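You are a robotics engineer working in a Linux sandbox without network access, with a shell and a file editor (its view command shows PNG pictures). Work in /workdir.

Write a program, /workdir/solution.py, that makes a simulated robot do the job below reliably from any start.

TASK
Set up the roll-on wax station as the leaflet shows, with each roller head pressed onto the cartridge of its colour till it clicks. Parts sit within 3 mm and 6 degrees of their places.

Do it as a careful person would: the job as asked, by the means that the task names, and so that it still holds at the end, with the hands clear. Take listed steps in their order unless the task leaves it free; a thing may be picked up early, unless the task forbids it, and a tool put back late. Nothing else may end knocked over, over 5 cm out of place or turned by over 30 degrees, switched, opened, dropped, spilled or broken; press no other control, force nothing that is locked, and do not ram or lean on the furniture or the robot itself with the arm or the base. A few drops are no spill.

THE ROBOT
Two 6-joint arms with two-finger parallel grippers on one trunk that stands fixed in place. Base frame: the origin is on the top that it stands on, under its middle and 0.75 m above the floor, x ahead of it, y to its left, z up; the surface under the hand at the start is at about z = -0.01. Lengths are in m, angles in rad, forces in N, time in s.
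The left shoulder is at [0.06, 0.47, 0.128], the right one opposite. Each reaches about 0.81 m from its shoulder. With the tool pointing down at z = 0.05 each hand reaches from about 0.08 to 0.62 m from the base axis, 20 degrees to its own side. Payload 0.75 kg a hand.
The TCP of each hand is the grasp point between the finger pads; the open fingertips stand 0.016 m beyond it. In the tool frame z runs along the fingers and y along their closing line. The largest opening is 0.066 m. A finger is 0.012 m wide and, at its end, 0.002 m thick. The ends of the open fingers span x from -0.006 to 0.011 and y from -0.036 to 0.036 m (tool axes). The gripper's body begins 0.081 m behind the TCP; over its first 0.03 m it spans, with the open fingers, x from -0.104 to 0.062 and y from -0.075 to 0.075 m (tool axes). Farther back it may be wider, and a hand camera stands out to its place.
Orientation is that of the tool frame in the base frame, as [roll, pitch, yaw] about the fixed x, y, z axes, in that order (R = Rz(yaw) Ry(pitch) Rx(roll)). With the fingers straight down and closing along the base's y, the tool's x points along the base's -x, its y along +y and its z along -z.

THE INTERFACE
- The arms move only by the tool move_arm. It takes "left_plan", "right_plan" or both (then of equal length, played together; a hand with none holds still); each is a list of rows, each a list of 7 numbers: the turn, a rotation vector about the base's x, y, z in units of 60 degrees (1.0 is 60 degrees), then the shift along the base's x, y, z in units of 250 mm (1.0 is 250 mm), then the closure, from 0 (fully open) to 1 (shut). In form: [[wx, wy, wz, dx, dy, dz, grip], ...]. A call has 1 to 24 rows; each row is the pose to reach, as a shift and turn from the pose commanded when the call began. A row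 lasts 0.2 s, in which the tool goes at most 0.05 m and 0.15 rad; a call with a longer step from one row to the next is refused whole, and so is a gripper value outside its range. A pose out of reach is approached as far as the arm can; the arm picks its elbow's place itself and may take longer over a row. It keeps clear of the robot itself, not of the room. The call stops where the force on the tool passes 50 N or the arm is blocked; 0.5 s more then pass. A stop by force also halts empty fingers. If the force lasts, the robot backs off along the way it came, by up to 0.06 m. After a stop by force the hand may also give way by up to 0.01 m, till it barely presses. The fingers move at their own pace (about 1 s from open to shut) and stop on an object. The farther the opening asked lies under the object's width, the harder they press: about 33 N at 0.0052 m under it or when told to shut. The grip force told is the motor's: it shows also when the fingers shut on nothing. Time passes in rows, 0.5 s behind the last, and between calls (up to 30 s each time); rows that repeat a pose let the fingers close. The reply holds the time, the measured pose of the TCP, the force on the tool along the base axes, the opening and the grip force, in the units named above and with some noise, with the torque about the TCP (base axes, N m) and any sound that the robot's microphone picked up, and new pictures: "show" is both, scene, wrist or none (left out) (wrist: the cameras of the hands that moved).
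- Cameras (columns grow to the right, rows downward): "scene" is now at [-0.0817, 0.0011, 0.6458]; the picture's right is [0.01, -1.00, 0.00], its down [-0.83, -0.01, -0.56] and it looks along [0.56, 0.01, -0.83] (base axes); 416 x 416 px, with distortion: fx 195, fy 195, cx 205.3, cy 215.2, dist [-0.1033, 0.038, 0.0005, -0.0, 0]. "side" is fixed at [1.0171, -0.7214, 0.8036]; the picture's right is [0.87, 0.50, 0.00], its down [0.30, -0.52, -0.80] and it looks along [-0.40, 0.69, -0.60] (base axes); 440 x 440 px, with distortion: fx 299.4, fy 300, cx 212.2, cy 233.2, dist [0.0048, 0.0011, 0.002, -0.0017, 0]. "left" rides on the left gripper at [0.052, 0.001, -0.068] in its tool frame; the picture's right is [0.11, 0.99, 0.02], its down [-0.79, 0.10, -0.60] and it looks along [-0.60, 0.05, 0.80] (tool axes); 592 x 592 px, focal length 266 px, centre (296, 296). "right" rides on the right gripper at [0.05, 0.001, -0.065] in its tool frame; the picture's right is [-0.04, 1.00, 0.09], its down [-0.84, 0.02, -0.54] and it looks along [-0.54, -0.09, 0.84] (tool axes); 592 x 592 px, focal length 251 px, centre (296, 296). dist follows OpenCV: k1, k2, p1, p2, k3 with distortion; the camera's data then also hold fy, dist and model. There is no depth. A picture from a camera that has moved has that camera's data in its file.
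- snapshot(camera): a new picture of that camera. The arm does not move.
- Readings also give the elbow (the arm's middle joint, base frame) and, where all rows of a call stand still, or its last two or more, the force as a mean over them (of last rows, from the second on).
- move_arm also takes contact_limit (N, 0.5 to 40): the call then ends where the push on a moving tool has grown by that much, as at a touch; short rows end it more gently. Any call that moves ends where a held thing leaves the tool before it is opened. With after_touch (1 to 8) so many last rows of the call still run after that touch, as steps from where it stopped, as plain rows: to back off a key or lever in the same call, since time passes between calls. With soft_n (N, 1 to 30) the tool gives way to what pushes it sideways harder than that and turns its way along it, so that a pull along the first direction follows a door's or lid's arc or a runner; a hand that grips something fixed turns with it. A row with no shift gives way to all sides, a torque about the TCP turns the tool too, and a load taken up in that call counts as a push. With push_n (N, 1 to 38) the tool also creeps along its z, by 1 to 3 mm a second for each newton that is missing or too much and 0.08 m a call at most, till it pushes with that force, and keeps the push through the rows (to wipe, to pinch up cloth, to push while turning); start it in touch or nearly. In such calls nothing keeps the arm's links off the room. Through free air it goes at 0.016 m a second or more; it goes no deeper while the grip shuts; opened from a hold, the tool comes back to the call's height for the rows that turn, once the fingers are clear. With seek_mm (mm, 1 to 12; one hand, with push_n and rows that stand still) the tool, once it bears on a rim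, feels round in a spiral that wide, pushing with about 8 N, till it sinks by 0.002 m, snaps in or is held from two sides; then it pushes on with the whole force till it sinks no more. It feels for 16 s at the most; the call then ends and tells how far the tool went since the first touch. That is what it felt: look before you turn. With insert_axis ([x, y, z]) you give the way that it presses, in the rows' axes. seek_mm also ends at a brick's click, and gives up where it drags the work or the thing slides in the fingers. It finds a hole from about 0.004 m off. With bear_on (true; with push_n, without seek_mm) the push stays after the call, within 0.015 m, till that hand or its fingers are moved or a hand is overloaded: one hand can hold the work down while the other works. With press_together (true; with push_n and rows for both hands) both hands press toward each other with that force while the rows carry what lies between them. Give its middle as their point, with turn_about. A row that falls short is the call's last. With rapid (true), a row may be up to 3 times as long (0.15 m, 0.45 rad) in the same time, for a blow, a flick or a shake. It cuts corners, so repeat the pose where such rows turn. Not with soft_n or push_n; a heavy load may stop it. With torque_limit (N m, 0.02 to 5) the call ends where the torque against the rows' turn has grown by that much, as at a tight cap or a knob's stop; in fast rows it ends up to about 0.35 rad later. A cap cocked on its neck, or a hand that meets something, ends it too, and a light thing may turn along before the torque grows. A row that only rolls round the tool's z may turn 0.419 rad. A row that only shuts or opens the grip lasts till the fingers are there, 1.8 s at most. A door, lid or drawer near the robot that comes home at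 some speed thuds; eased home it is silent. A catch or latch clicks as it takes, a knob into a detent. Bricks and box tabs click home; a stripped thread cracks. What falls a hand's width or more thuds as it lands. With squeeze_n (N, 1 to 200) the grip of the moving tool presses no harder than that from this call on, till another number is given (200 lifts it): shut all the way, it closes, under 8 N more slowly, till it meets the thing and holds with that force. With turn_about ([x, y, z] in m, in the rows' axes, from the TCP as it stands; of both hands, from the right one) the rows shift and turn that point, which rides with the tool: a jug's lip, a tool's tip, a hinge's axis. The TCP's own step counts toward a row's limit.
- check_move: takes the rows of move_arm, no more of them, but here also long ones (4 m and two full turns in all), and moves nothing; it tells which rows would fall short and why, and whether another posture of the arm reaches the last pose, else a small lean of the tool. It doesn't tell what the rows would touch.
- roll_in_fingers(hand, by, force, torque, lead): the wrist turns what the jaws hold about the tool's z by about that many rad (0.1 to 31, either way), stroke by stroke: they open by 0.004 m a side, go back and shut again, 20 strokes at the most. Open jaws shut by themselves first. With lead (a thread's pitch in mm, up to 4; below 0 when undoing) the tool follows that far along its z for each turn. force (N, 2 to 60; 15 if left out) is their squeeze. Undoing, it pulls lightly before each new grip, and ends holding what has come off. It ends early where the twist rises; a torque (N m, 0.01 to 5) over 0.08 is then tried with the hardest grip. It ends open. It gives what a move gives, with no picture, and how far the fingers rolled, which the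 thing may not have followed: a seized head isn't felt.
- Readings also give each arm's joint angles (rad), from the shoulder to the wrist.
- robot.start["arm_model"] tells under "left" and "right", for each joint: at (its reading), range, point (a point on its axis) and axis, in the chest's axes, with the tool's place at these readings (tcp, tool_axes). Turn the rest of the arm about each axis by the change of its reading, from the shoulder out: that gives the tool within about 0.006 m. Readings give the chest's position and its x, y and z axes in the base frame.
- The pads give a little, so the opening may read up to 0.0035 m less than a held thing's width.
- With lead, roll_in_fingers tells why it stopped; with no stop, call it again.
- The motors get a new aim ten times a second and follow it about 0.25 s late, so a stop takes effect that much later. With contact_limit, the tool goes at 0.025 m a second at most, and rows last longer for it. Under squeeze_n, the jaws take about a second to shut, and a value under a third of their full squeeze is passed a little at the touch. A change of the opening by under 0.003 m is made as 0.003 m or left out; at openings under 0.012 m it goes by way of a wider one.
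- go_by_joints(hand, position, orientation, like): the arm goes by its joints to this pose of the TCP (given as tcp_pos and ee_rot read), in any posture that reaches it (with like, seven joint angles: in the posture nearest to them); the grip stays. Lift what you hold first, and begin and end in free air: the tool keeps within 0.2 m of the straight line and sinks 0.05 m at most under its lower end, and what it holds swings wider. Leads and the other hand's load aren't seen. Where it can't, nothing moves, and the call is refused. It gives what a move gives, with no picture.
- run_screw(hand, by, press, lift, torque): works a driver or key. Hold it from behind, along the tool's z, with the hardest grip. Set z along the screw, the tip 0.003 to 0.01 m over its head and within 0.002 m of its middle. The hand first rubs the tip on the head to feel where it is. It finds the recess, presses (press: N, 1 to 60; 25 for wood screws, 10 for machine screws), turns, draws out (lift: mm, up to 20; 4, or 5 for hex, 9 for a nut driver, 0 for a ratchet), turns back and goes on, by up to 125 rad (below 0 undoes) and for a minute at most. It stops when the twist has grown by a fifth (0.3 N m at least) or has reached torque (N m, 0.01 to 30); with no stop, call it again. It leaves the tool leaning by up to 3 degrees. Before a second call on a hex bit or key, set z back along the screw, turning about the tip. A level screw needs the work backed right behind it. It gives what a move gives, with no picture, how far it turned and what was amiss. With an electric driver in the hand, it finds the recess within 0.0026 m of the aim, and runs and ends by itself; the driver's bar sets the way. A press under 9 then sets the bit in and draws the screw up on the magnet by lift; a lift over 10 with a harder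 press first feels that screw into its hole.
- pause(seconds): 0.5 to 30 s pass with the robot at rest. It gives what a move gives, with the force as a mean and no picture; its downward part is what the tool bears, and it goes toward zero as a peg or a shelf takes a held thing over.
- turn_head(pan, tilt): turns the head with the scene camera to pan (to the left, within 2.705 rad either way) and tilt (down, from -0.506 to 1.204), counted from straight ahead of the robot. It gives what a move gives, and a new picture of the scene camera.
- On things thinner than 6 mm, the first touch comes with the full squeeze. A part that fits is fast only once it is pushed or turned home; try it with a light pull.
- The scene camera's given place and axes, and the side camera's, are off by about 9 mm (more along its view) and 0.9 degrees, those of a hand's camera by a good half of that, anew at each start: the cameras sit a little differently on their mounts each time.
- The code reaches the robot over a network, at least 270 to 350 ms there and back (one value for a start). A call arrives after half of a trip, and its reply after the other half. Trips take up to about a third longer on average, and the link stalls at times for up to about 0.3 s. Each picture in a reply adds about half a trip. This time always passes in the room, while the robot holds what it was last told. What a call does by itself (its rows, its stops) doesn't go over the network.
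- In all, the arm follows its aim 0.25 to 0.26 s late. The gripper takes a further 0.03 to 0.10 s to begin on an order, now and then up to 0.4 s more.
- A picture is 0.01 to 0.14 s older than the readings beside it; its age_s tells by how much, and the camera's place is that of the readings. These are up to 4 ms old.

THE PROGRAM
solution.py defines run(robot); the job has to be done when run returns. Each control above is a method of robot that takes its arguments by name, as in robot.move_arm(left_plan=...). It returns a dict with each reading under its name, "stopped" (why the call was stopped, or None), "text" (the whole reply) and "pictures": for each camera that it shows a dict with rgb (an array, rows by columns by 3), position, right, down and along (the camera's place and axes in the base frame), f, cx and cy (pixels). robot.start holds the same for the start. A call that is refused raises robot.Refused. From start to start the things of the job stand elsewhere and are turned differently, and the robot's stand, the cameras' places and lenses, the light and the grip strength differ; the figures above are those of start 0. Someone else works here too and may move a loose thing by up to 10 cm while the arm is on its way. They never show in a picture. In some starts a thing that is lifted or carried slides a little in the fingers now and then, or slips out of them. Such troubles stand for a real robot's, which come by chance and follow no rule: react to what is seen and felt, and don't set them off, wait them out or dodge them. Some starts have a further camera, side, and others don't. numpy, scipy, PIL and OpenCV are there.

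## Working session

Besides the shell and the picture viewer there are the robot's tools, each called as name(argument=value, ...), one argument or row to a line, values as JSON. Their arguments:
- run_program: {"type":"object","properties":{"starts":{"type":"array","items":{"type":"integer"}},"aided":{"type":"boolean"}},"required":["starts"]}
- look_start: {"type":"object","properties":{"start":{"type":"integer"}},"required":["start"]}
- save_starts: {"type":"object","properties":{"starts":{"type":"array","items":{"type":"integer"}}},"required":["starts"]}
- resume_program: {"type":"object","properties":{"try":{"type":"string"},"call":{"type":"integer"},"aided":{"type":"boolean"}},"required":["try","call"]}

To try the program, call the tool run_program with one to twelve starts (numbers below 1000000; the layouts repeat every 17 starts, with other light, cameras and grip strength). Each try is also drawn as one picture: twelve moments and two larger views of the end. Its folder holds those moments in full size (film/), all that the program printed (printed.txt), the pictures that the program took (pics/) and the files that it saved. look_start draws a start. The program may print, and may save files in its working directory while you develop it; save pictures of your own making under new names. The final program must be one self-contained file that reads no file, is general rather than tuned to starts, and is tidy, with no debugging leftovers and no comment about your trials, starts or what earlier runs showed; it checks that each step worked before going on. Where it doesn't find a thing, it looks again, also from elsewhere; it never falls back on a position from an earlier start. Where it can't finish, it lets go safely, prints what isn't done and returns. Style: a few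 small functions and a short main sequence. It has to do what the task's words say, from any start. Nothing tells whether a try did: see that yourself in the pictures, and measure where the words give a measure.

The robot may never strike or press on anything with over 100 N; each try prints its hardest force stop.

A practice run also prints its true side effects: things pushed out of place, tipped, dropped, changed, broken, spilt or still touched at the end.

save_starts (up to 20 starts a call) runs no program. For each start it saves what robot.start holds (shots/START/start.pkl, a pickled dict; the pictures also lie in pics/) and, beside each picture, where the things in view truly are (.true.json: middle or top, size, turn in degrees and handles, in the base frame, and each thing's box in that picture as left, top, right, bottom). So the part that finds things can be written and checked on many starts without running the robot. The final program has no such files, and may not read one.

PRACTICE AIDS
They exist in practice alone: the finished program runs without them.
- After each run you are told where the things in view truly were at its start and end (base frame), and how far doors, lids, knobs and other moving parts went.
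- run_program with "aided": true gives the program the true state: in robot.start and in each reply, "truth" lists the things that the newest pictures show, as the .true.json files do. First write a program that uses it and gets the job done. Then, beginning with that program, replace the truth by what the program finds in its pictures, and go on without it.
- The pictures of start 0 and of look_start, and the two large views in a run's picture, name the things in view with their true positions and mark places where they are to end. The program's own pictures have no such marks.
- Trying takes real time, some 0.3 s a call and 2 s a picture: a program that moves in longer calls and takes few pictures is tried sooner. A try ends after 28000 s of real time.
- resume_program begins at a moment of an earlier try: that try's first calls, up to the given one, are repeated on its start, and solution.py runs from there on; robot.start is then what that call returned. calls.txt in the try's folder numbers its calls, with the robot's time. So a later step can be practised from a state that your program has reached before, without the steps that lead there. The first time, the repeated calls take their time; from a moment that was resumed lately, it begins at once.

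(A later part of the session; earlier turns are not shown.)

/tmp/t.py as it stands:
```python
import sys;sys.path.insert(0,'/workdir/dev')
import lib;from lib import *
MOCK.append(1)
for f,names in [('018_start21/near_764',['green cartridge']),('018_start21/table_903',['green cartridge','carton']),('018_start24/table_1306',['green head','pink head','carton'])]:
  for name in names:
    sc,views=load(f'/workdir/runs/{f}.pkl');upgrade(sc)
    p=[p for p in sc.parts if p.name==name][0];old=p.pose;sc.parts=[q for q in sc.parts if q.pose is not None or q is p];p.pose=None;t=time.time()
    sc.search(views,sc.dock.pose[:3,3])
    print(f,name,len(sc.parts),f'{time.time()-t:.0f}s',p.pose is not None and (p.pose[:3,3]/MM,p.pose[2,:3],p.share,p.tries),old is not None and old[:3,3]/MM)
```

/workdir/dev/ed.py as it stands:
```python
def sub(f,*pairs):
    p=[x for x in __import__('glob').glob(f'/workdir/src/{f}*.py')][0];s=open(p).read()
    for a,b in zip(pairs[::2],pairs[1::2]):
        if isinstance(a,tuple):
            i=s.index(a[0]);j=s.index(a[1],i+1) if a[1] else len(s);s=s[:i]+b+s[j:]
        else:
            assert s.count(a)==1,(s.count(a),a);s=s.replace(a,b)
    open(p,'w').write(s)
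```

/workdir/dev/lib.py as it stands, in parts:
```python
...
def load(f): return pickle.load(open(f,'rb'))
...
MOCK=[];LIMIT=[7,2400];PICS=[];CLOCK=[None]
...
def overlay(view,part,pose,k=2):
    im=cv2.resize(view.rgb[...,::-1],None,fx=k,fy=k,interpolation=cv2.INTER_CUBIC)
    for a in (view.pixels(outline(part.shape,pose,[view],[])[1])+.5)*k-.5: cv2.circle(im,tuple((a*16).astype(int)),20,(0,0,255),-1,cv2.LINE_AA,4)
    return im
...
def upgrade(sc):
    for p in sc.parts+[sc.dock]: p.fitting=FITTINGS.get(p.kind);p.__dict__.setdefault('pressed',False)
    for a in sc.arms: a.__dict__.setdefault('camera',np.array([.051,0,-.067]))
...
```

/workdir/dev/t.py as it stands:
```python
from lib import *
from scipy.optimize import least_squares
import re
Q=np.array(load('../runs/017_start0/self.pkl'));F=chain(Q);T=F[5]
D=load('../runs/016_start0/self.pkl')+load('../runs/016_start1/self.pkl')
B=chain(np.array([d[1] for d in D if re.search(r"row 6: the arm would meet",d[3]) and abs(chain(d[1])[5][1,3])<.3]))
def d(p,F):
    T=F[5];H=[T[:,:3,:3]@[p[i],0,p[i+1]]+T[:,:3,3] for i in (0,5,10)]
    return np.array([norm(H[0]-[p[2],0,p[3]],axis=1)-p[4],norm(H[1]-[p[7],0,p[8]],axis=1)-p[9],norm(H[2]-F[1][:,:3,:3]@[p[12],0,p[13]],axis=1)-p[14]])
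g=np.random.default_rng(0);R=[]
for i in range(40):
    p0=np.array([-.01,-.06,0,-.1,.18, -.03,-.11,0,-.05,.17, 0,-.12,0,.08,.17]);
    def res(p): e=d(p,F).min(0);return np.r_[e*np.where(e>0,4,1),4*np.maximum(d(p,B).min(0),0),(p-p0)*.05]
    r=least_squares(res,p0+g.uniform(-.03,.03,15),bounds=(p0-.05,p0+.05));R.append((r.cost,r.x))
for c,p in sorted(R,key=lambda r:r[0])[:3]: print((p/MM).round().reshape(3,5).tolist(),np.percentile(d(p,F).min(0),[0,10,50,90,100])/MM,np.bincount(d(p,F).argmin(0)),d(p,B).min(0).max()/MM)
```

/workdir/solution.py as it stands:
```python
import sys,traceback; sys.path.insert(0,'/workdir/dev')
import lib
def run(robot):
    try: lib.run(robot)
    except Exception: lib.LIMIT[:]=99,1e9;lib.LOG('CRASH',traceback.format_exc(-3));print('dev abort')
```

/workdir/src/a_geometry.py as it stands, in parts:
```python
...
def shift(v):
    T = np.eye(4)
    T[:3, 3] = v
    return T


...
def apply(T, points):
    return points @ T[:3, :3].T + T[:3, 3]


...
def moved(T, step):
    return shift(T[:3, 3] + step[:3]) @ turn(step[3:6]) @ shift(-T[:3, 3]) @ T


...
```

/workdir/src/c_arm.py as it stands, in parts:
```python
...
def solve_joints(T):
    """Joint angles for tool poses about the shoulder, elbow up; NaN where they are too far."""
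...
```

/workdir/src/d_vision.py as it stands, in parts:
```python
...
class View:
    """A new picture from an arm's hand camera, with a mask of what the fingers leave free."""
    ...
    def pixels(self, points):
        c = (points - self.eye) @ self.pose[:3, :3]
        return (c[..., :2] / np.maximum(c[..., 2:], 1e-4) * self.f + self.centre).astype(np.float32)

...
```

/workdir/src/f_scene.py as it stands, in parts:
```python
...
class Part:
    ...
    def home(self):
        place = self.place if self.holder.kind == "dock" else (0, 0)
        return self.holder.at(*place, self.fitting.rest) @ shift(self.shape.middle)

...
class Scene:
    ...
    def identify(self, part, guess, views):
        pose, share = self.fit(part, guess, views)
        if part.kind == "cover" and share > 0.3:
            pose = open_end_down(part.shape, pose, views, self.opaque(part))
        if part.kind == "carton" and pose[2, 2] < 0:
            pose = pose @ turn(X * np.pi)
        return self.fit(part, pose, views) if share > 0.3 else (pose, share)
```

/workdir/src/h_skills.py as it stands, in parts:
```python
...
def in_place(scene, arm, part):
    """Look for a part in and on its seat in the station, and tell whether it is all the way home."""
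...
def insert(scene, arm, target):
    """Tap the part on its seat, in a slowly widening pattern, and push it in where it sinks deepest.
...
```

```bash
cd /workdir/dev; export OMP_NUM_THREADS=1; cat > /tmp/e4.py <<'E'
import sys;sys.path.insert(0,'/workdir/dev')
from ed import sub
sub('f_','''                for pose, share in sorted(fits,''','''                for jolt in random.normal(0, np.repeat([3 * MM, 4 * DEG], 3), (20 if fits and first.colour else 0, 6)):
                    fits.append(self.identify(first, moved(max(fits, key=lambda pair: pair[1])[0], jolt), views))
                for pose, share in sorted(fits,''')
sub('g_','random = np.random.default_rng(0)\n','')
sub('a_','inv, norm = np.linalg.inv, np.linalg.norm\n','inv, norm = np.linalg.inv, np.linalg.norm\nrandom = np.random.default_rng(0)\n')
sub('f_','np.random.default_rng(0).choice(points','random.choice(points')
E
python3 /tmp/e4.py; cat det.py; python3 /tmp/t.py | sed 's/np.float64//g; s/array//g' & python3 det.py 018_start13 018_start14 018_start15 018_start16; wait
```

```text
from lib import *
import crops
NAME={'honey':'yellow','rose':'pink','aloe':'green','wide':'yellow','medium':'pink','narrow':'green'}
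def tname(t):
    w=t['name'].split();return (NAME[w[0]]+' ' if w[0] in NAME else '')+w[-1]
def compare(sc,tr,verbose=True):
    d=[t for t in tr if tname(t)=='dock'][0];G=shift(d['centre'])@inv(shift(sc.dock.pose[:3,3]));o=[]
    for p in sc.parts:
        if p.pose is None: o.append(f'{p.name} MISSING');continue
        T=G@p.pose;c=[t for t in tr if tname(t)==p.name]
        if not c: continue
        t=min(c,key=lambda t:norm(t['centre']-T[:3,3]));e=norm(t['centre']-T[:3,3])/MM;tl=np.arccos(T[2,2].clip(-1,1))/DEG-t['tilt']
        o.append(f'{p.kind[:2]}{getattr(p,"share",0)*100:.0f}/{getattr(p,"tries",0)}'+(f' [{p.name} {e:.0f}mm tilt {tl+t["tilt"]:.0f} vs {t["tilt"]}]' if e>6 or abs(tl)>3 else ''))
    return ' '.join(o)
if __name__=='__main__':
  for run in sys.argv[1:]:
    s=int(run.split('start')[1]);arms,views,M,_=load(f'/workdir/runs/{run}/survey.pkl');t=time.time();sc=Scene(arms,views,M);t1=time.time();tr=crops.truth(s);ims=[]
    sc.search(views);cv2.imwrite(f'/workdir/v/vol{s}.png',cv2.resize(sc.volume[::-1,::-1,4:].max((2,3)),None,fx=3,fy=3))
    print(s,f'{t1-t:.0f}s {time.time()-t1:.0f}s scale {sc.dock.scale:.3f}',compare(sc,tr),flush=True)
    sc.volume=None;dump(sc,f'/workdir/runs/{run}/scene.pkl')
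13 1s 59s scale 0.965 ca84/50 [yellow cartridge 7mm tilt 0 vs 0] he65/50 [yellow head 9mm tilt 105 vs 109] ca72/50 he70/50 [pink head 6mm tilt 0 vs 0] ca82/50 [green cartridge 7mm tilt 0 vs 0] he73/50 wa85/30 wa82/30 wa79/30 [warmer 7mm tilt 0 vs 0] ca77/30 co76/30 co75/30 co74/30
14 1s 60s scale 0.955 ca75/50 he77/50 ca82/50 he74/50 ca85/50 he73/50 wa83/30 wa76/30 wa72/30 ca79/30 co76/30 co71/30 co66/30
018_start21/near_764 green cartridge 13 22s (([311.38, -84.75, 145.37]), ([0.82, 0.  , 0.57]), (0.7476887945646347), 50) False
018_start21/table_903 green cartridge 13 33s (([312.53, -91.38, 140.56]), ([ 0.83,  0.02, -0.55]), (0.588698579418493), 50) False
018_start21/table_903 carton 12 28s False [355.29 -17.27  69.64]
018_start24/table_1306 green head 12 43s False False
018_start24/table_1306 pink head 11 28s (([356.58, -37.92, 147.42]), ([0., 0., 1.]), (0.7038343952900127), 50) [356.63 -38.03 147.43]
018_start24/table_1306 carton 11 14s (([408.12, -39.61,  63.56]), ([ 0., -0.,  1.]), (0.7632108758547715), 120) [408.18 -39.21  63.74]
15 1s 52s scale 0.928 ca87/50 he80/50 ca84/50 he71/50 [pink head 3mm tilt 104 vs 109] ca87/50 he78/50 wa85/30 wa84/30 wa81/30 ca73/30 co80/30 co76/30 co70/30
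16 1s 50s scale 0.925 ca82/50 he77/50 ca83/50 he70/50 ca83/50 he74/50 wa83/30 wa83/30 wa82/30 ca78/30 co75/30 co75/30 co72/30
```

```bash
cd /workdir/dev; export OMP_NUM_THREADS=1; cat > /tmp/e5.py <<'E'
import sys;sys.path.insert(0,'/workdir/dev')
from ed import sub
sub('f_',('                for jolt in random','                    if share > ENOUGH'),'''                for best in (8, 4, 2) if first.colour else ():
                    fits += [self.identify(first, moved(T, random.normal(0, JOLT)), views)
                             for T, _ in best_first(fits)[:best] * 3]
                for pose, share in best_first(fits):
''','def open_end_down','''def best_first(fits):
    return sorted(fits, key=lambda pose_and_share: -pose_and_share[1])


def open_end_down''','BOARD, VOXEL = 7.5 * MM, 3.75 * MM','BOARD, VOXEL, JOLT = 7.5 * MM, 3.75 * MM, np.repeat([3 * MM, 4 * DEG], 3)',
'found += [(score, shift(grid[tuple(seed)]) @ rest) for','found += [(shift(grid[tuple(seed)]) @ rest, score) for',
'for _, T in sorted(found, key=lambda pair: -pair[0]):','for T, _ in best_first(found):')
sub('h_','fits.append(((found.sum() + 2) / (count.sum() + 4) - 0.06 * bool(fits), pose))','fits.append((pose, (found.sum() + 2) / (count.sum() + 4) - 0.06 * bool(fits)))',
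'share, pose = max(fits, key=lambda pair: pair[0])','pose, share = best_first(fits)[0]','{fits[0][0]:.2f}','{fits[0][1]:.2f}')
E
python3 /tmp/e5.py; sed -i "s/\['green cartridge','carton'\]/['green cartridge']*3/; s/,('018_start24.*\]:/]:/" /tmp/t.py; python3 /tmp/t.py | sed 's/np.float64//g; s/array//g' &
cat > repic.py <<'E'
import lib,json;from lib import *
def view_of(arm,f):
    d=json.load(open(f));d['rgb']=cv2.imread(f[:-4]+'png')[...,::-1]
    T=np.eye(4);T[:3,:3]=Rotation.from_matrix(np.transpose([d[k] for k in('right','down','along')])).as_matrix();T[:3,3]=d['position']
    A=T@inv(moved(np.eye(4),np.median(arm.mounts,0)));s=arm.side;q=solve_joints(inv(shift(SHOULDERS[s]))@A);sg=np.take([-1 if s=='left' else 1,1],[0,1,1,0,1,0])
    arm.reply={**arm.reply,s+'_tcp_pos':A[:3,3],s+'_ee_rot':Rotation.from_matrix(A[:3,:3]).as_euler('xyz'),s+'_joint angles':np.insert(q*sg,2,0),s+'_grip_width':.066}
    arm.ask=lambda *a,**k:{'pictures':{s:d}};return View(arm)
def views_before(sc,run,t,n):
    ts=[float(l.split()[1]) for l in open(f'/workdir/runs/{run}/calls.txt') if 'snapshot' in l]
    F=sorted([f for f in lib._g.glob(f'/workdir/runs/{run}/pics/*.json') if '/000_' not in f and 'true' not in f],key=lambda f:int(f.split('/')[-1].split('_')[0]));assert len(F)==len(ts)
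    k=np.searchsorted(ts,t);return [view_of(sc.arms['right' in f],f) for f in F[k-n:k]]
def state(run,t):
    f=max((float(f[:-4]) for f in os.listdir(f'/workdir/runs/{run}/st') if float(f[:-4])<t));sc=load(f'/workdir/runs/{run}/st/{f}.pkl')[0];upgrade(sc);return sc
if __name__=='__main__':
    MOCK.append(1);lib.LOG=lambda *a,**k:a[0]=='IN PLACE' and print(*a[1:],end=' ')
    for run in ['018_start13','018_start15','018_start14','018_start16','018_start24']:
        for l in open(f'/workdir/runs/{run}/log.txt'):
            if 'IN PLACE cover' in l or '1172 TROUBLE' in l:
                t=float(l.split()[0]);sc=state(run,t+9);V=views_before(sc,run,t+1.6,2);lib.look=lambda *a,**k:V
                c=[p for p in sc.parts if p.name==('cover' if 'cover' in l else 'green head') and p.holder]
                if not c: continue
                p=min(c,key=lambda p:sum(norm(apply(inv(v.tool),p.home()[:3,3]+Z*.027)[1]) for v in V))
                print(run[-2:],t,'old',l.split()[-1],end=' ');print(in_place(sc,None,p))
E
python3 repic.py > /tmp/o.txt; wait; cat /tmp/o.txt
```

```text
018_start21/near_764 green cartridge 13 23s (([311.38, -84.74, 145.35]), ([0.82, 0.  , 0.57]), (0.7485373606912493), 72) False
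018_start21/table_903 green cartridge 13 39s (([312.16, -84.79, 144.91]), ([ 0.83, -0.01,  0.56]), (0.7761175807635452), 72) False
018_start21/table_903 green cartridge 13 41s (([312.16, -84.77, 144.89]), ([ 0.83, -0.01,  0.56]), (0.775760708168393), 72) False
018_start21/table_903 green cartridge 13 40s (([312.16, -84.76, 144.89]), ([ 0.83, -0.01,  0.56]), (0.7758752019632364), 72) False
13 1117.0 old 0.49 cover [-0.21  0.5   0.14  0.09  0.04 -0.78] 0.6 True
13 1185.0 old 0.4 cover [ 0.44 -0.77 21.06 -2.12 -1.01  0.12] 0.54 False
13 1261.0 old 0.49 cover [-0.31  0.13 19.37  2.49  1.12 -1.97] 0.59 False
13 1334.0 old 0.41 cover [  1.37   7.73  26.98 -22.15  -0.66  -0.72] 0.73 False
15 1121.0 old 0.5 cover [-0.21  0.22  0.92  0.13  0.22 -0.28] 0.57 True
15 1217.0 old 0.43 cover [ -6.98   0.2   19.38   0.55 -20.45   3.45] 0.55 False
15 1272.0 old 0.4 cover [ 0.18 -3.71 28.91 13.82  0.24  0.85] 0.55 False
14 1007.0 old 0.73 cover [ 0.75 -0.6  -0.22 -0.31 -0.08 -0.12] 0.78 True
14 1078.0 old 0.63 cover [ 0.87 -0.98  0.23  0.01  0.12 -0.18] 0.72 True
14 1141.0 old 0.66 cover [ 0.47  1.    0.79  1.31  0.33 -0.94] 0.78 True
16 1504.0 old 0.76 cover [ 0.38 -0.42 -0.64  0.12 -0.    0.47] 0.82 True
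16 1574.0 old 0.68 cover [ 0.18  0.21 -0.29 -0.08  0.07 -0.06] 0.79 True
16 1628.0 old 0.66 cover [ 0.81  0.11 -1.01 -0.3   0.2   0.44] 0.78 True
24 1172.0 old seen green head [ 9.07 -0.18  3.99 -0.09 11.63 -0.56] 0.72 False
```

```bash
cd /workdir/dev; export OMP_NUM_THREADS=1; cat > /tmp/t.py <<'E'
import sys;sys.path.insert(0,'/workdir/dev')
from repic import *
ims=[]
for run,t in [('018_start13',1117),('018_start15',1121),('018_start14',1007)]:
    sc=state(run,t+9);V=views_before(sc,run,t+1.6,2);p=[p for p in sc.parts if p.name=='cover' and p.fitted][0];col=[]
    for v in V:
        im=overlay(v,p,p.home(),3);c=(v.pixels(p.home()[:3,3])*3).astype(int);col.append(cv2.getRectSubPix(im,(480,480),tuple(map(float,c))))
    ims.append(np.vstack(col))
cv2.imwrite('/tmp/a.png',np.hstack(ims))
E
python3 /tmp/t.py
```

```text
(no output)
```

View /tmp/a.png

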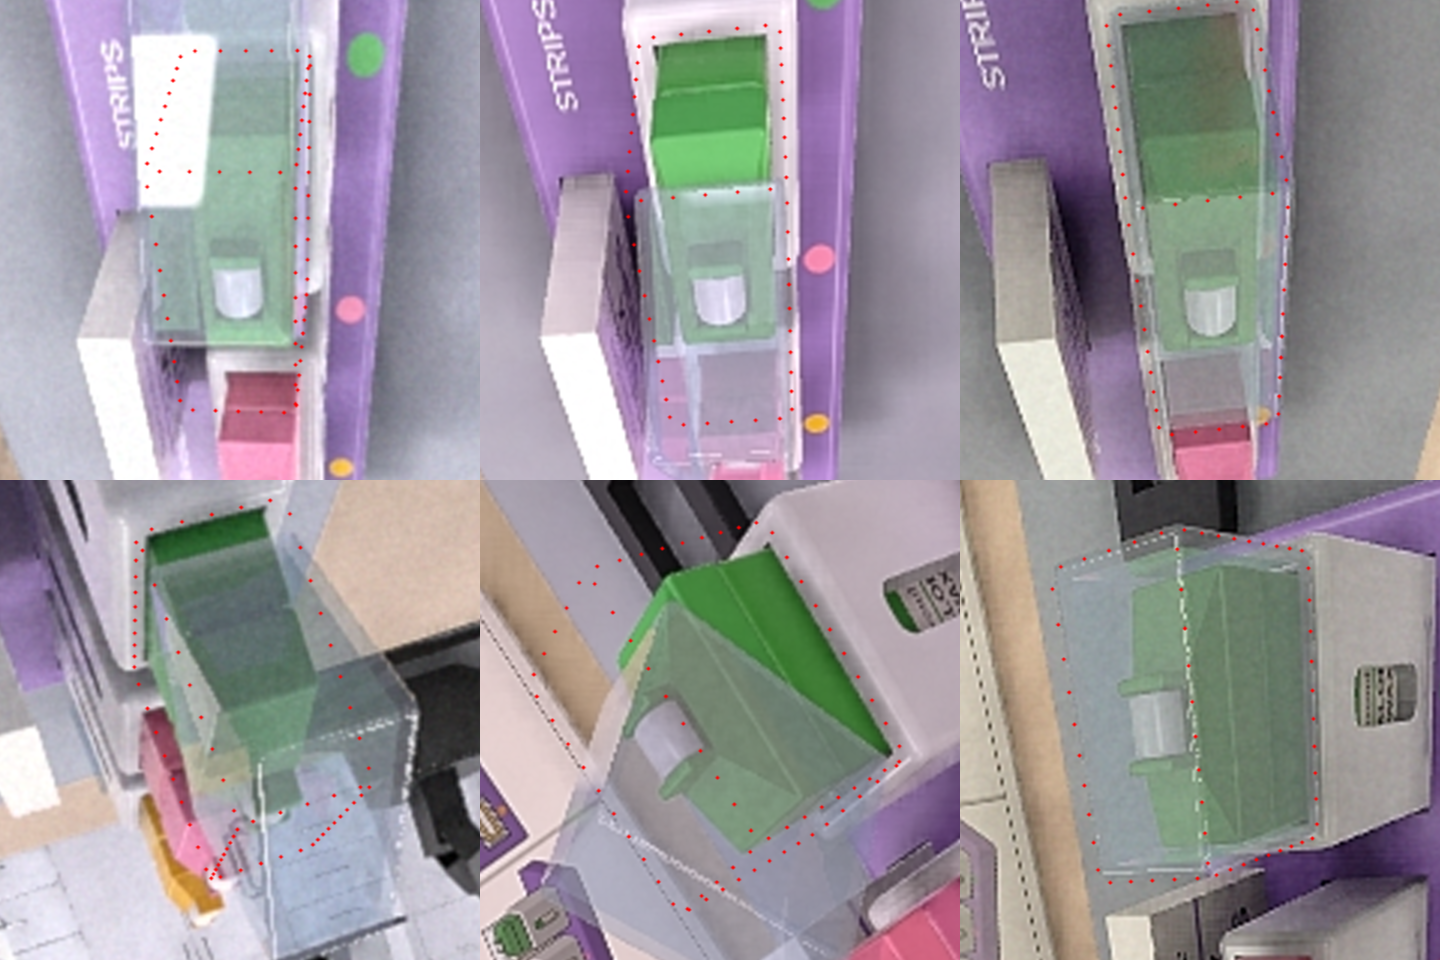

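```bash
cd /workdir && ls && wc -l src/*.py && cat dev/build.py && cat src/a_geometry.py src/b_shapes.py
```

```text
dev
mont.py
pics
runs
shots
solution.py
src
src_018
start0
v
  133 src/a_geometry.py
   78 src/b_shapes.py
  203 src/c_arm.py
  138 src/d_vision.py
   81 src/e_survey.py
  270 src/f_scene.py
  236 src/g_plan.py
  343 src/h_skills.py
   96 src/i_main.py
 1578 total
import glob
s=''.join(l for f in sorted(glob.glob('/workdir/src/*.py')) for l in open(f) if not l.rstrip().endswith('#DEV'))
compile(s,'s','exec');open('/workdir/solution.py','w').write(s);print(len(s.split('\n')),'lines, longest',max(map(len,s.split('\n'))))
"""Set up the roll-on wax station: carton, warmers, cartridges, roller heads, covers.

The hands first photograph the table from many sides. These pictures calibrate both arms and
show where each part lies. Every part is then picked, turned upright or passed to the other
hand by way of the table if need be, measured in the fingers, fitted and checked by eye.
Lengths are in metres unless marked as mm; poses are 4 x 4 matrices in the base frame.
"""
import contextlib
import functools
import itertools
from collections import namedtuple

import cv2
import numpy as np
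from scipy.interpolate import BPoly
from scipy.ndimage import uniform_filter
from scipy.spatial.transform import Rotation

MM, DEG = 0.001, np.pi / 180
X, Y, Z = np.eye(3)
inv, norm = np.linalg.inv, np.linalg.norm
random = np.random.default_rng(0)


class Trouble(Exception):
    """A step did not work out; the text says what was seen or felt."""


# ---------------------------------------------------------------- geometry

def unit(v):
    return v / (norm(v, axis=-1, keepdims=True) + 1e-12)


def dot(a, b):
    return np.einsum("...i,...i", a, b)


def shift(v):
    T = np.eye(4)
    T[:3, 3] = v
    return T


def turn(v):
    T = np.eye(4)
    T[:3, :3] = cv2.Rodrigues(np.asarray(v, float))[0]
    return T


def frame(origin, z, x):
    """The pose at origin with this z axis and its x axis as near to x as can be."""
    T = shift(origin)
    y = unit(np.cross(z, x))
    T[:3, :3] = np.c_[np.cross(y, unit(z)), y, unit(z)]
    return T


def swung(a, b, pivot):
    """The shortest turn about a point that brings direction a into direction b."""
    return shift(pivot) @ turn(unit(np.cross(a, b)) * np.arccos(min(a @ b, 1))) @ shift(-pivot)


def apply(T, points):
    return points @ T[:3, :3].T + T[:3, 3]


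def difference(A, B):
    """Shift and turn that lead from pose A to pose B, along the base axes."""
    return np.r_[B[:3, 3] - A[:3, 3], Rotation.from_matrix(B[:3, :3] @ A[:3, :3].T).as_rotvec()]


def moved(T, step):
    return shift(T[:3, 3] + step[:3]) @ turn(step[3:6]) @ shift(-T[:3, 3]) @ T


def apart(A, B):
    """Distance and angle between two poses."""
    return norm(difference(A, B).reshape(2, 3), axis=1)


def spread(a, b, gap):
    count = max(1, round(norm(b - a) / gap))
    return a + (b - a) * (np.arange(count)[:, None] + 0.5) / count


SIGNS = np.array(list(itertools.product((-1, 1), repeat=3)))


def block(foot, z0, z1, top=None, at=(0, 0)):
    """Corners of an upright block, given in mm by its foot's and its top's size."""
    size = np.where(SIGNS[:, 2:] > 0, top or foot, foot)
    return np.c_[SIGNS[:, :2] * size / 2 + at, np.where(SIGNS[:, 2] > 0, z1, z0)] * MM


def fill(corners, gap):
    """Points throughout a block, about this far apart."""
    grid = corners.reshape(2, 2, 2, 3)
    for axis in range(3):
        a, b = np.moveaxis(grid, axis, 0)
        grid = np.linspace(a, b, 2 + int(norm(b - a, axis=-1).mean() / gap), axis=axis)
    return grid.reshape(-1, 3)


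def faces(corners):
    """The six planes of a block (-x, +x, -y, +y, -z, +z) as rows of outward normal and offset."""
    planes = []
    for axis, sign in itertools.product(range(3), (-1, 1)):
        a, b, c, d = corners[SIGNS[:, axis] == sign]
        normal = unit(np.cross(d - a, c - b))
        normal *= np.sign(normal @ (a - corners.mean(0)))
        planes.append(np.r_[normal, -normal @ (a + b + c + d) / 4])
    return np.array(planes)


def clearance(points, solids, most=0.05):
    """How far at least each point is from the nearest of the solids (sets of planes), up to `most`."""
    rows, solids = np.ones((4, points.size // 3), np.float32), np.asarray(solids, np.float32)
    rows[:3] = points.reshape(-1, 3).T
    near = np.minimum(solids * rows.min(1, initial=9), solids * rows.max(1, initial=-9)).sum(2).max(1) < most
    return (solids[near] @ rows).max(1).min(0, initial=most).reshape(points.shape[:-1])


def hidden(points, eyes, solids):
    """Which points lie behind one of the solids (sets of planes), seen from their eyes."""
    out = np.zeros(len(points), bool)
    for planes in solids:
        a, b = (planes[:, :3] @ p.T + planes[:, 3:] for p in (points, eyes))
        t = a / (a - b + 1e-12)
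        out |= np.where(a > b, t, 0).max(0) < np.where(a > b, 1, t).min(0)
    return out


# ---------------------------------------------------------------- what the parts look like

class Shape:
    """Edge points and solids of a part about its middle: x is its width, y its depth, z up."""

    def __init__(self, model, scale):
        blocks, marks = MODELS[model]
        self.contrast = 2 if model == "cover" else 6        # grey levels at which an edge counts half
        corners = np.vstack([c for c, _ in blocks]) * scale
        self.size = np.ptp(corners, axis=0)
        self.middle = middle = corners.min(0) + self.size / 2
        self.corners = corners - middle
        self.blocks = [c * scale - middle for c, _ in blocks]
        self.solids, rows, gap = [], [], norm(self.size) ** 0.5 / 50
        for c, (_, radius) in zip(self.blocks, blocks):
            rows += self.block_edges(faces(c), radius * MM * scale, gap)
            self.solids.append(faces(c) + [0, 0, 0, (0.3 + 0.4 * radius) * MM])
        for c in marks:
            rows += self.mark_edges(c * scale - middle, gap)
        self.points, self.along, self.face_a, self.face_b, self.radius = np.split(
            np.array(rows), [3, 6, 9, 12], axis=1)

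    @staticmethod
    def block_edges(planes, radius, gap):
        ids = (SIGNS > 0) + [0, 2, 4]
        core = [np.linalg.solve(planes[i, :3], -planes[i, 3] - radius) for i in ids]
        return [np.r_[p, unit(core[j] - core[i]), planes[shared, :3].ravel(), radius]
                for i, j in itertools.combinations(range(8), 2)
                if len(shared := np.intersect1d(ids[i], ids[j])) == 2
                for p in spread(core[i], core[j], gap)]

    @staticmethod
    def mark_edges(corners, gap):
        normal = (np.ptp(corners, axis=0) < 1e-9) * np.sign(corners[0])
        return [np.r_[p, unit(b - a), normal, normal, 0]
                for a, b in itertools.combinations(np.unique(corners, axis=0), 2)
                if np.count_nonzero(b - a) == 1 for p in spread(a, b, gap)]


def rim(size, z, at=(0, 0)):
    return block(size, z, z, at=at)


def panels(width, z0, z1, depth):
    return [block((width, 0), z0, z1, at=(0, side * depth / 2)) for side in (-1, 1)]


def roller_head(width):
    ears = [(block((2.2, 11.5), 26, 31.3, at=(side * (width / 2 - 1.1), 0)), 0.5) for side in (-1, 1)]
    return [(block((52, 24), 0, 14), 0.4), (block((52, 24), 14, 26, (1.08 * width - 4.8, 11.5)), 0), *ears], []


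# The kit's drawing in mm; its true scale is measured on the dock. Each model lists its solid blocks
# with their edge radius, then its flat marks: rims, windows, labels.
BAYS, SLOT = [(-86, -16), (0, -16), (86, -16)], (0, 36)
MODELS = {
    "dock": ([(block((274, 112), 2.3, 40), 6.8)],
             [rim((66.6, 38.6), 40, bay) for bay in BAYS] + [rim((76.5, 18.5), 40, SLOT)]),
    "carton": ([(block((76, 18), 0, 100), 0)], []),
    "warmer": ([(block((66, 38), 0, 100), 4)], [rim((52.6, 24.6), 100)] + panels(13.1, 38.6, 82.9, 38)),
    "cartridge": ([(block((52, 24), 0, 100), 3), (block((46, 18), 96, 110), 2.2)], panels(38.5, 9.4, 50.3, 24)),
    "wide head": roller_head(46), "medium head": roller_head(29), "narrow head": roller_head(16),
    "cover": ([(block((58.4, 30.2), 1, 55.6), 0)], []),
}

# How each kind of part is fitted, in the leaflet's order. In mm: the height at which its foot rests
# in the holder, how far it slides to get there, how far above that it is clear of the station, and
# how far down on it the fingertips may reach. In N: the hardest squeeze and the hardest push.
Fitting = namedtuple("Fitting", "holder rest depth hover holds squeeze push")
FITTINGS = {
    "carton": Fitting("dock", 15.5, 24.5, 52, (74, 40), 12, 8),
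    "warmer": Fitting("dock", 15.5, 24.5, 52, (82, 40), 200, 12),
    "cartridge": Fitting("warmer", 15.5, 84.5, 112, (87.5, 42), 200, 45),
    "head": Fitting("cartridge", 103, 7, 35, (3,), 200, 45),
    "cover": Fitting("warmer", 100, 32.5, 76, (34, 15), 18, 5),
}
# Parts that may need a firm press from above: where the fingertips bear on them, and how far apart.
PRESSED_AT = {"cartridge": (110, 0), "head": (20.5, 17)}
```

```bash
cd /workdir && cat src/c_arm.py src/d_vision.py
```

```text
# ---------------------------------------------------------------- the arms

SHOULDERS = {"left": [0.06, 0.47, 0.128], "right": [0.06, -0.47, 0.128]}
LINKS = np.array([[0, 0, 0], [0, 0, 0], [0.05955, 0, 0.3], [0, 0, 0.3], [0, 0, 0], [0, 0, 0.19975]])
AXES = [2, 1, 1, 2, 1, 2]
LOWEST, HIGHEST = np.array([[-2.0, -1.2, 0.5, -2.0, 0.35, -2.9], [2.0, 1.12, 2.8, 2.0, 2.08, 2.9]])
STIFFNESS = np.array([43, 265, 227, 78, 37, 10.4])      # N m / rad
FULLY_OPEN = 0.066
ELBOW_ROOM = 0.25                                       # from the shoulder's axis


def chain(q):
    """The frames of the six joints about the shoulder; the last is the tool's."""
    frames = [np.eye(4)]
    for angle, link, axis in zip(np.moveaxis(q, -1, 0), LINKS, AXES):
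        T = np.zeros(angle.shape + (4, 4)) + shift(link)
        a, b = (axis + 1) % 3, (axis + 2) % 3
        T[..., a, a] = T[..., b, b] = np.cos(angle)
        T[..., b, a], T[..., a, b] = np.sin(angle), -np.sin(angle)
        frames.append(frames[-1] @ T)
    return np.array(frames[1:])


def solve_joints(T):
    """Joint angles for tool poses about the shoulder, elbow up; NaN where they are too far."""
    x, y, z = np.moveaxis(T[..., :3, 3] - T[..., :3, :3] @ LINKS[5], -1, 0)
    upper, fore, crank = norm(LINKS[2]), norm(LINKS[3]), np.arctan2(LINKS[2, 0], LINKS[2, 2])
    cos = (x * x + y * y + z * z - upper ** 2 - fore ** 2) / (2 * upper * fore)
    bend = np.arccos(np.where(abs(cos) < 1, cos, np.nan))
    lean = np.arctan2(np.hypot(x, y), z) - np.arctan2(fore * np.sin(bend), upper + fore * cos)
    q = np.stack([np.arctan2(y, x), lean - crank, bend + crank] + [0 * x] * 3, -1)
    W = chain(q)[2][..., :3, :3].swapaxes(-1, -2) @ T[..., :3, :3]
    q[..., 3:] = np.stack([np.arctan2(W[..., 1, 2], W[..., 0, 2]), np.arccos(W[..., 2, 2].clip(-1, 1)),
                           np.arctan2(W[..., 2, 1], -W[..., 2, 0])], -1)
    return q


def in_range(q, extra=0.0):
    return ((q > LOWEST - extra) & (q < HIGHEST + extra)).all(-1)


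def torques(frames, point, force):
    """What each joint bears of a force at a point."""
    return dot(np.cross(point - frames[:, :3, 3], force), frames[range(6), :3, AXES])


def lag(q, heading):
    """How far a command has to lead the soft joints: their sag, and their friction on this heading."""
    frames = chain(q)
    elbow, wrist, tool = (torques(frames, frames[i, :3, 3], Z) for i in (2, 3, 5))
    sag = np.array([0, elbow[1] + wrist[1] + tool[1], 2 * wrist[2], 3.1 * tool[3], 2 * tool[4], 0])
    return (sag + heading * [0.3, 0.08 + 0.52 * abs(sag[1]), 0.42, 0.1, 0.11, 0.25]) * DEG


class Arm:
    """One arm, moved by its true joint angles. `errors` holds what the calibration found:
    six joint offsets, the camera's shift and turn on its bracket, the shoulder's shift and turn."""

    def __init__(self, robot, side):
        self.robot, self.side, self.reply = robot, side, robot.start
        self.errors, self.heading, self.bias = np.zeros(18), np.zeros(6), np.zeros(6)
        self.opening, self.held, self.in_hand, self.width = FULLY_OPEN, None, None, 0
        self.mounts, self.camera = [], None
        self.aim, self.goal, self.effort, self.clicked = self.reading(), self.angles(), np.zeros(6), False

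    def ask(self, control, **arguments):
        try:
            return getattr(self.robot, control)(**arguments)
        except self.robot.Refused as refusal:
            raise Trouble(f"{control} was refused: {refusal}") from refusal

    def read(self, name):
        return np.array(self.reply[f"{self.side}_{name}"])

    def reading(self):
        return shift(self.read("tcp_pos")) @ turn(Rotation.from_euler("xyz", self.read("ee_rot")).as_rotvec())

    def angles(self):
        signs = [-1 if self.side == "left" else 1, 1] * 3
        return self.read("joint angles")[[0, 1, 3, 4, 5, 6]] * np.take(signs, [0, 1, 1, 0, 1, 0])

    def base(self):
        return moved(shift(SHOULDERS[self.side]), self.errors[12:])

    def correction(self, q):
        """What turns a pose as read, at these joint readings, into the true one."""
        return self.base() @ chain(q + self.errors[:6])[5] @ inv(shift(SHOULDERS[self.side]) @ chain(q)[5])

    def tool(self):
        return self.correction(self.angles()) @ self.reading()

    def joints(self, T):
        return solve_joints(inv(self.base()) @ T)

    def pose(self, q):
        return self.base() @ chain(q)[5]

    def lead(self, q, extra):
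        return shift(SHOULDERS[self.side]) @ chain(q - self.errors[:6] + lag(q, self.heading) + extra)[5]

    def command(self, q, effort):
        """The pose to ask for so that the joints come to rest at q."""
        self.heading = np.clip(self.heading + (q + effort - self.goal - self.effort) / (0.06 * DEG), -1, 1)
        self.goal, self.effort = q, effort
        return self.lead(q, self.bias + effort)

    def plan(self, aims):
        rows = [[*np.roll(difference(self.aim, aim), 3) / np.repeat([60 * DEG, 0.25], 3), 1 - self.opening / FULLY_OPEN]
                for aim in aims]
        return {self.side + "_plan": np.array(rows).tolist()}

    def cramped(self, tools):
        """Whether the robot would keep the hand from these poses, as too close to its own body."""
        inward = (SHOULDERS[self.side] - tools[-1][:3, 3]) * [1, 1, 0]
        if norm(inward) > ELBOW_ROOM:
            return False
        aims = [shift(unit(inward) * 3 * MM) @ self.lead(self.joints(T), 0) for T in tools]
        text = self.ask("check_move", **self.plan(aims))["text"]
        return "body" in text or "no clear posture" in text

    def jump(self, q):
        """An absolute command, which also makes the commanded pose known again after a stop."""
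        aim = self.command(q, np.zeros(6))
        self.reply = self.ask("go_by_joints", hand=self.side, position=aim[:3, 3].tolist(),
                              orientation=Rotation.from_matrix(aim[:3, :3]).as_euler("xyz").tolist())
        self.aim = aim

    def play(self, poses, **options):
        aims = []
        for last, pose in zip([self.aim] + poses, poses):
            count = 1 + int(max(apart(last, pose) / [0.048, 0.128]))
            aims += [moved(last, difference(last, pose) * (i + 1) / count) for i in range(count)]
        for first in range(0, len(aims), 24):
            self.reply = self.ask("move_arm", **self.plan(aims[first:first + 24]), **options)
            self.aim = aims[first:first + 24][-1]
            self.clicked |= any(sound in self.reply["text"] for sound in ("click", "snap"))
            HEARD(self)  #DEV
            why = self.reply["stopped"] or "out of reach" in self.reply["text"] and "out of reach"
            if why:
                LOG("STOP", why, self.read("wrist_force"), self.read("grip_width"))  #DEV
                self.aim = self.reading()
                self.take_stock()
                with contextlib.suppress(Trouble):
                    self.jump(self.goal)
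                raise Trouble(f"the {self.side} arm stopped: {why}")

    def follow(self, path, speed=1.0, effort=np.zeros(6), rows=1):
        """Go along path(s), joint angles for s from 0 to 1, easing in and out, and build up an effort."""
        for count in itertools.count(rows):
            s = np.linspace(0, 1, count + 1)
            qs = path(s - np.sin(2 * np.pi * s) / 16)
            if np.isnan(qs).any():
                raise Trouble(f"the way is out of the {self.side} arm's reach")
            steps = np.diff(self.pose(qs), axis=0)
            if max(norm(steps[:, :3, 3], axis=1).max() / 0.038, norm(steps[:, :3, :3], axis=(1, 2)).max() / 0.17) < speed:
                break
        aims = [self.command(q, e) for q, e in zip(qs[1:], np.linspace(self.effort, effort, count + 1)[1:])]
        self.play(aims + aims[-1:])

    def swing(self, q, speed=1.0):
        start = self.goal
        self.follow(lambda s: start + np.outer(s, q - start), speed)

    def line(self, T, speed=0.5, force=0 * Z, point=0 * Z, rows=1):
        """Go straight to a pose, and end up bearing with a force on what touches the given point."""
        start, effort = self.pose(self.goal), torques(self.base() @ chain(self.joints(T)), point, force) / STIFFNESS
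        step = difference(start, T)
        self.follow(lambda s: self.joints(np.array([moved(start, step * t) for t in s])), speed, effort, rows)

    def take_stock(self, learn=0.0):
        """Go on from where the joints really are; in free air, learn a share of what they missed."""
        now = self.joints(self.tool())
        self.bias = np.clip(self.bias + learn * (self.goal - now), -0.5 * DEG, 0.5 * DEG)
        self.goal, self.heading = now, np.zeros(6)

    def relax(self):
        """Stop pressing, and stay where the joints are."""
        self.take_stock()
        self.effort = np.zeros(6)
        step = difference(self.aim, self.command(self.goal, self.effort))
        self.play([moved(self.aim, step * share) for share in (0.25, 0.5, 0.75, 1)])

    def settle(self, within, point=0 * Z, tries=3):
        """In free air, trim the command till a point that rides on the tool is level with its goal."""
        goal = self.goal
        for _ in range(tries):
            if norm((apply(self.tool(), point) - apply(self.pose(goal), point)) * [1, 1, 0.3]) < within:
                return
            self.take_stock(0.25)
            self.swing(goal)

    def carry(self, T, speed=0.3, force=0 * Z, rows=1):
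        """Like line, for the pose of the part in the hand."""
        self.line(T @ inv(self.in_hand), speed, force, T[:3, 3], rows)

    def load(self):
        return self.tool() @ self.in_hand

    def grip(self, opening, squeeze=200):
        self.opening = min(opening, FULLY_OPEN)
        self.play([self.aim] * 3, squeeze_n=squeeze)


# ---------------------------------------------------------------- pictures and edge fitting

GREY_BLUE_GREEN = np.float32([[0.17, 0.17, 0.17], [-1.5, 0.3, 1.2], [-0.5, 0.5, 0]])
HUES = {"purple": (122, 153, 30), "yellow": (14, 32, 140), "pink": (157, 179, 60), "green": (45, 80, 85)}


def fingers(opening):
    """The two fingers in the tool frame, each as two blocks that narrow toward their outer ridge."""
    sections = {16: (2.5, 7.5, 5, 0, 3), -40: (0, 26, 10, 5, 23), -78: (0, 28, 12, 11, 31)}

    def corner(side, x, outer, z):
        middle, inner_width, outer_width, inner_y, outer_y = sections[z]
        return [middle + x * (outer_width if outer else inner_width),
                side * (opening / 2 / MM + (outer_y if outer else inner_y)), z]

    return [MM * np.array([corner(side, x, y == side, ends[int(z > 0)]) for x, y, z in SIGNS])
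            for side in (-1, 1) for ends in ((-40, 16), (-78, -40))]


class View:
    """A new picture from an arm's hand camera, with a mask of what the fingers leave free."""

    def __init__(self, arm):
        picture = arm.ask("snapshot", camera=arm.side)["pictures"][arm.side]
        self.arm, self.q, self.rgb, self.f = arm, arm.angles(), np.asarray(picture["rgb"], np.uint8), picture["f"]
        self.centre = np.array([picture["cx"], picture["cy"]]) - 0.5
        axes = Rotation.from_matrix(np.transpose([picture[k] for k in ("right", "down", "along")]))
        self.as_read = shift(picture["position"]) @ turn(axes.as_rotvec())
        self.locate()
        arm.mounts.append(difference(np.eye(4), inv(arm.reading()) @ self.as_read))
        self.tool = arm.correction(self.q) @ self.as_read @ inv(moved(np.eye(4), np.median(arm.mounts, 0)))
        on_tool = inv(self.tool) @ self.pose
        arm.camera = on_tool[:3, 3]
        small = cv2.resize(self.rgb, None, fx=0.25, fy=0.25)
        grid = np.indices(small.shape[:2])[::-1].reshape(2, -1).T * 4 + 1.5
        mask = hidden(apply(on_tool, self.rays(grid)), on_tool[None, :3, 3],
                      map(faces, fingers(arm.read("grip_width")))).reshape(small.shape[:2]).astype(np.uint8)
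        mask = cv2.dilate(mask, np.ones((25, 25))) & (small.max(2) < 70) | cv2.erode(mask, np.ones((13, 13)))
        self.free = np.pad(cv2.dilate(mask, np.ones((3, 3)))[1:-1, 1:-1] == 0, 1)

    def locate(self):
        self.pose = self.arm.correction(self.q) @ self.as_read @ moved(np.eye(4), self.arm.errors[6:12])
        self.eye = self.pose[:3, 3]
        return self.pose

    def rays(self, pixels):
        return np.c_[(pixels - self.centre) / self.f, np.ones(len(pixels))]

    def pixels(self, points):
        c = (points - self.eye) @ self.pose[:3, :3]
        return (c[..., :2] / np.maximum(c[..., 2:], 1e-4) * self.f + self.centre).astype(np.float32)

    def shows(self, points):
        cell = np.clip(self.pixels(points) / 4, 0, len(self.free) - 1).astype(int)
        return self.free[cell[..., 1], cell[..., 0]]

    def tinted(self, colour):
        """The saturation of the pixels that have one of the kit's colours, 0 elsewhere."""
        low, high, saturation = HUES[colour]
        hsv = cv2.cvtColor(self.rgb, cv2.COLOR_RGB2HSV)
        return cv2.inRange(hsv, (low, saturation, 35), (high, 255, 255)) & hsv[..., 1]

    def edges(self, colour):
        """For pixels at a sharp edge (with a colour: one that borders on it), the normal of the plane
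        through the camera and that edge, shortened the farther the pixel is from the edge."""
        image, (height, width) = self.rgb @ GREY_BLUE_GREEN.T, self.rgb.shape[:2]
        image[..., 1:] = cv2.GaussianBlur(image[..., 1:], (0, 0), 1)
        sharp = 8 * (cv2.GaussianBlur(image, (0, 0), 1) - 0.6 * cv2.GaussianBlur(image, (0, 0), 2))
        dx, dy = (cv2.Sobel(sharp, cv2.CV_32F, *order) for order in ((1, 0), (0, 1)))
        grain = np.median(np.hypot(dx, dy)[::4, ::4].max(2)[self.free])
        lines = cv2.Canny(dx.astype(np.int16), dy.astype(np.int16), 1.7 * grain, 2.7 * grain, L2gradient=True)
        if colour:
            lines[cv2.dilate(self.tinted(colour), np.ones((7, 7))) == 0] = 0
        near = np.maximum(1 - (np.minimum(cv2.distanceTransform(~lines, cv2.DIST_L2, 3), 9) / 3.6) ** 2, 0)
        angle = np.arctan2(*(cv2.GaussianBlur(t.sum(2), (0, 0), 1.5) for t in (2 * dx * dy, dx * dx - dy * dy))) / 2
        rays = self.rays(np.indices((height, width))[::-1].reshape(2, -1).T).reshape(height, width, 3)
        normals = unit(np.cross(rays, np.dstack([-np.sin(angle), np.cos(angle), 0 * angle]))) @ self.pose[:3, :3].T
        return np.float32(normals * near[..., None])

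    def sample(self, points, image=None):
        """The picture's values at a two-dimensional array of points."""
        return cv2.remap(self.rgb if image is None else image, self.pixels(points), None,
                         cv2.INTER_LINEAR, borderMode=cv2.BORDER_REPLICATE)


def outline(shape, T, views, solids):
    """The edge points that the views would show of a shape at pose T: view, place, normal, direction."""
    eyes = np.array([view.eye for view in views])
    ray = unit(shape.points - apply(inv(T), eyes)[:, None])
    a, b = -dot(ray, shape.face_a), -dot(ray, shape.face_b)
    across, outward = np.cross(shape.along, ray), unit(shape.face_a + shape.face_b)
    grazed, sharp = np.minimum(a, b) < 0.2, shape.radius[:, 0] < 1.3 * MM
    seen = (np.maximum(a, b) > 0.03) & (norm(across, axis=-1) > 0.2) & (grazed | sharp)
    across = unit(across) * np.where(dot(across, outward) < 0, -1, 1)[..., None]
    points = apply(T, shape.points + shape.radius * np.where(grazed[..., None], across, outward))
    seen &= np.array([view.shows(p) for view, p in zip(views, points)])
    seen[seen] = ~hidden(points[seen], eyes[np.nonzero(seen)[0]], [s @ inv(T) for s in shape.solids] + list(solids))
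    view, point = np.nonzero(seen)
    return view, points[seen], across[seen] @ T[:3, :3].T, shape.along[point] @ T[:3, :3].T


def measure(shape, T, views, solids, reach):
    """Seek an edge within reach of each outline point: view, place, normal, offset, pixel size, clearness."""
    which, points, across, along = outline(shape, T, views, solids)
    pixel = norm(points - np.array([view.eye for view in views])[which], axis=1) / 280
    step, t = np.maximum(reach / 8, pixel / 2), np.arange(-9, 10)
    grid = (points[:, None, None] + (across * step[:, None])[:, None, None] * t[:, None]
            + (along * pixel[:, None])[:, None, None] * np.arange(-2, 3)[:, None, None])
    strips = np.zeros(grid.shape, np.float32)
    for i in np.unique(which):
        strips[which == i] = views[i].sample(grid[which == i].reshape(-1, 95, 3)).reshape(-1, 5, 19, 3)
    slopes = strips[:, :, 2:] - strips[:, :, :-2]
    g, rows = norm(slopes.mean(1), axis=-1), np.arange(len(points))
    peaks = (g[:, 1:-1] >= g[:, 2:]) & (g[:, 1:-1] >= g[:, :-2])
    j = (peaks * g[:, 1:-1] ** 0.6 * np.exp(-t[2:-2] ** 2 / 32)).argmax(1) + 1
    before, peak, after = g[rows, j - 1], g[rows, j], g[rows, j + 1]
    offset = (j - 8 + np.clip((after - before) / (2 * (2 * peak - before - after) + 1e-6), -0.5, 0.5)) * step
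    peak = np.maximum(peak - norm(slopes[rows, :, j].std(1), axis=-1), 0)
    return which, points, across, offset, pixel, peak ** 2 / (peak ** 2 + shape.contrast ** 2)


def fit(shape, start, views, solids=(), reaches=(6, 4, 3, 2, 1, 1), doubt=(10, 10, 10, 15, 15, 15), about=None):
    """Pull a shape onto the edges in the views. doubt tells in mm and degrees how far it may have
    shifted and turned along the axes of the pose `about`. Returns the new pose and, view by view,
    how many outline points found their edge and how many there are."""
    about = start if about is None else about
    T, x, prior = start, np.zeros(6), (np.repeat([MM, DEG], 3) * doubt) ** -2
    for reach in np.array(reaches) * MM:
        which, points, across, offset, pixel, clear = measure(shape, T, views, solids, reach)
        across = across @ about[:3, :3]
        J = np.c_[across, np.cross(apply(inv(about), points) - x[:3], across)]
        weight = 0.3 * clear / (np.maximum(pixel / 2 + 0.1 * MM, reach / 3) ** 2 + offset ** 2)
        x += np.linalg.solve(J.T @ (J * weight[:, None]) + np.diag(prior), J.T @ (weight * offset) - prior * x)
        T = about @ moved(np.eye(4), x) @ inv(about) @ start
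    found = np.bincount(which, clear * np.exp(-(offset / (pixel + 0.3 * MM)) ** 2 / 2), len(views))
    return T, found, np.bincount(which, minlength=len(views))
```

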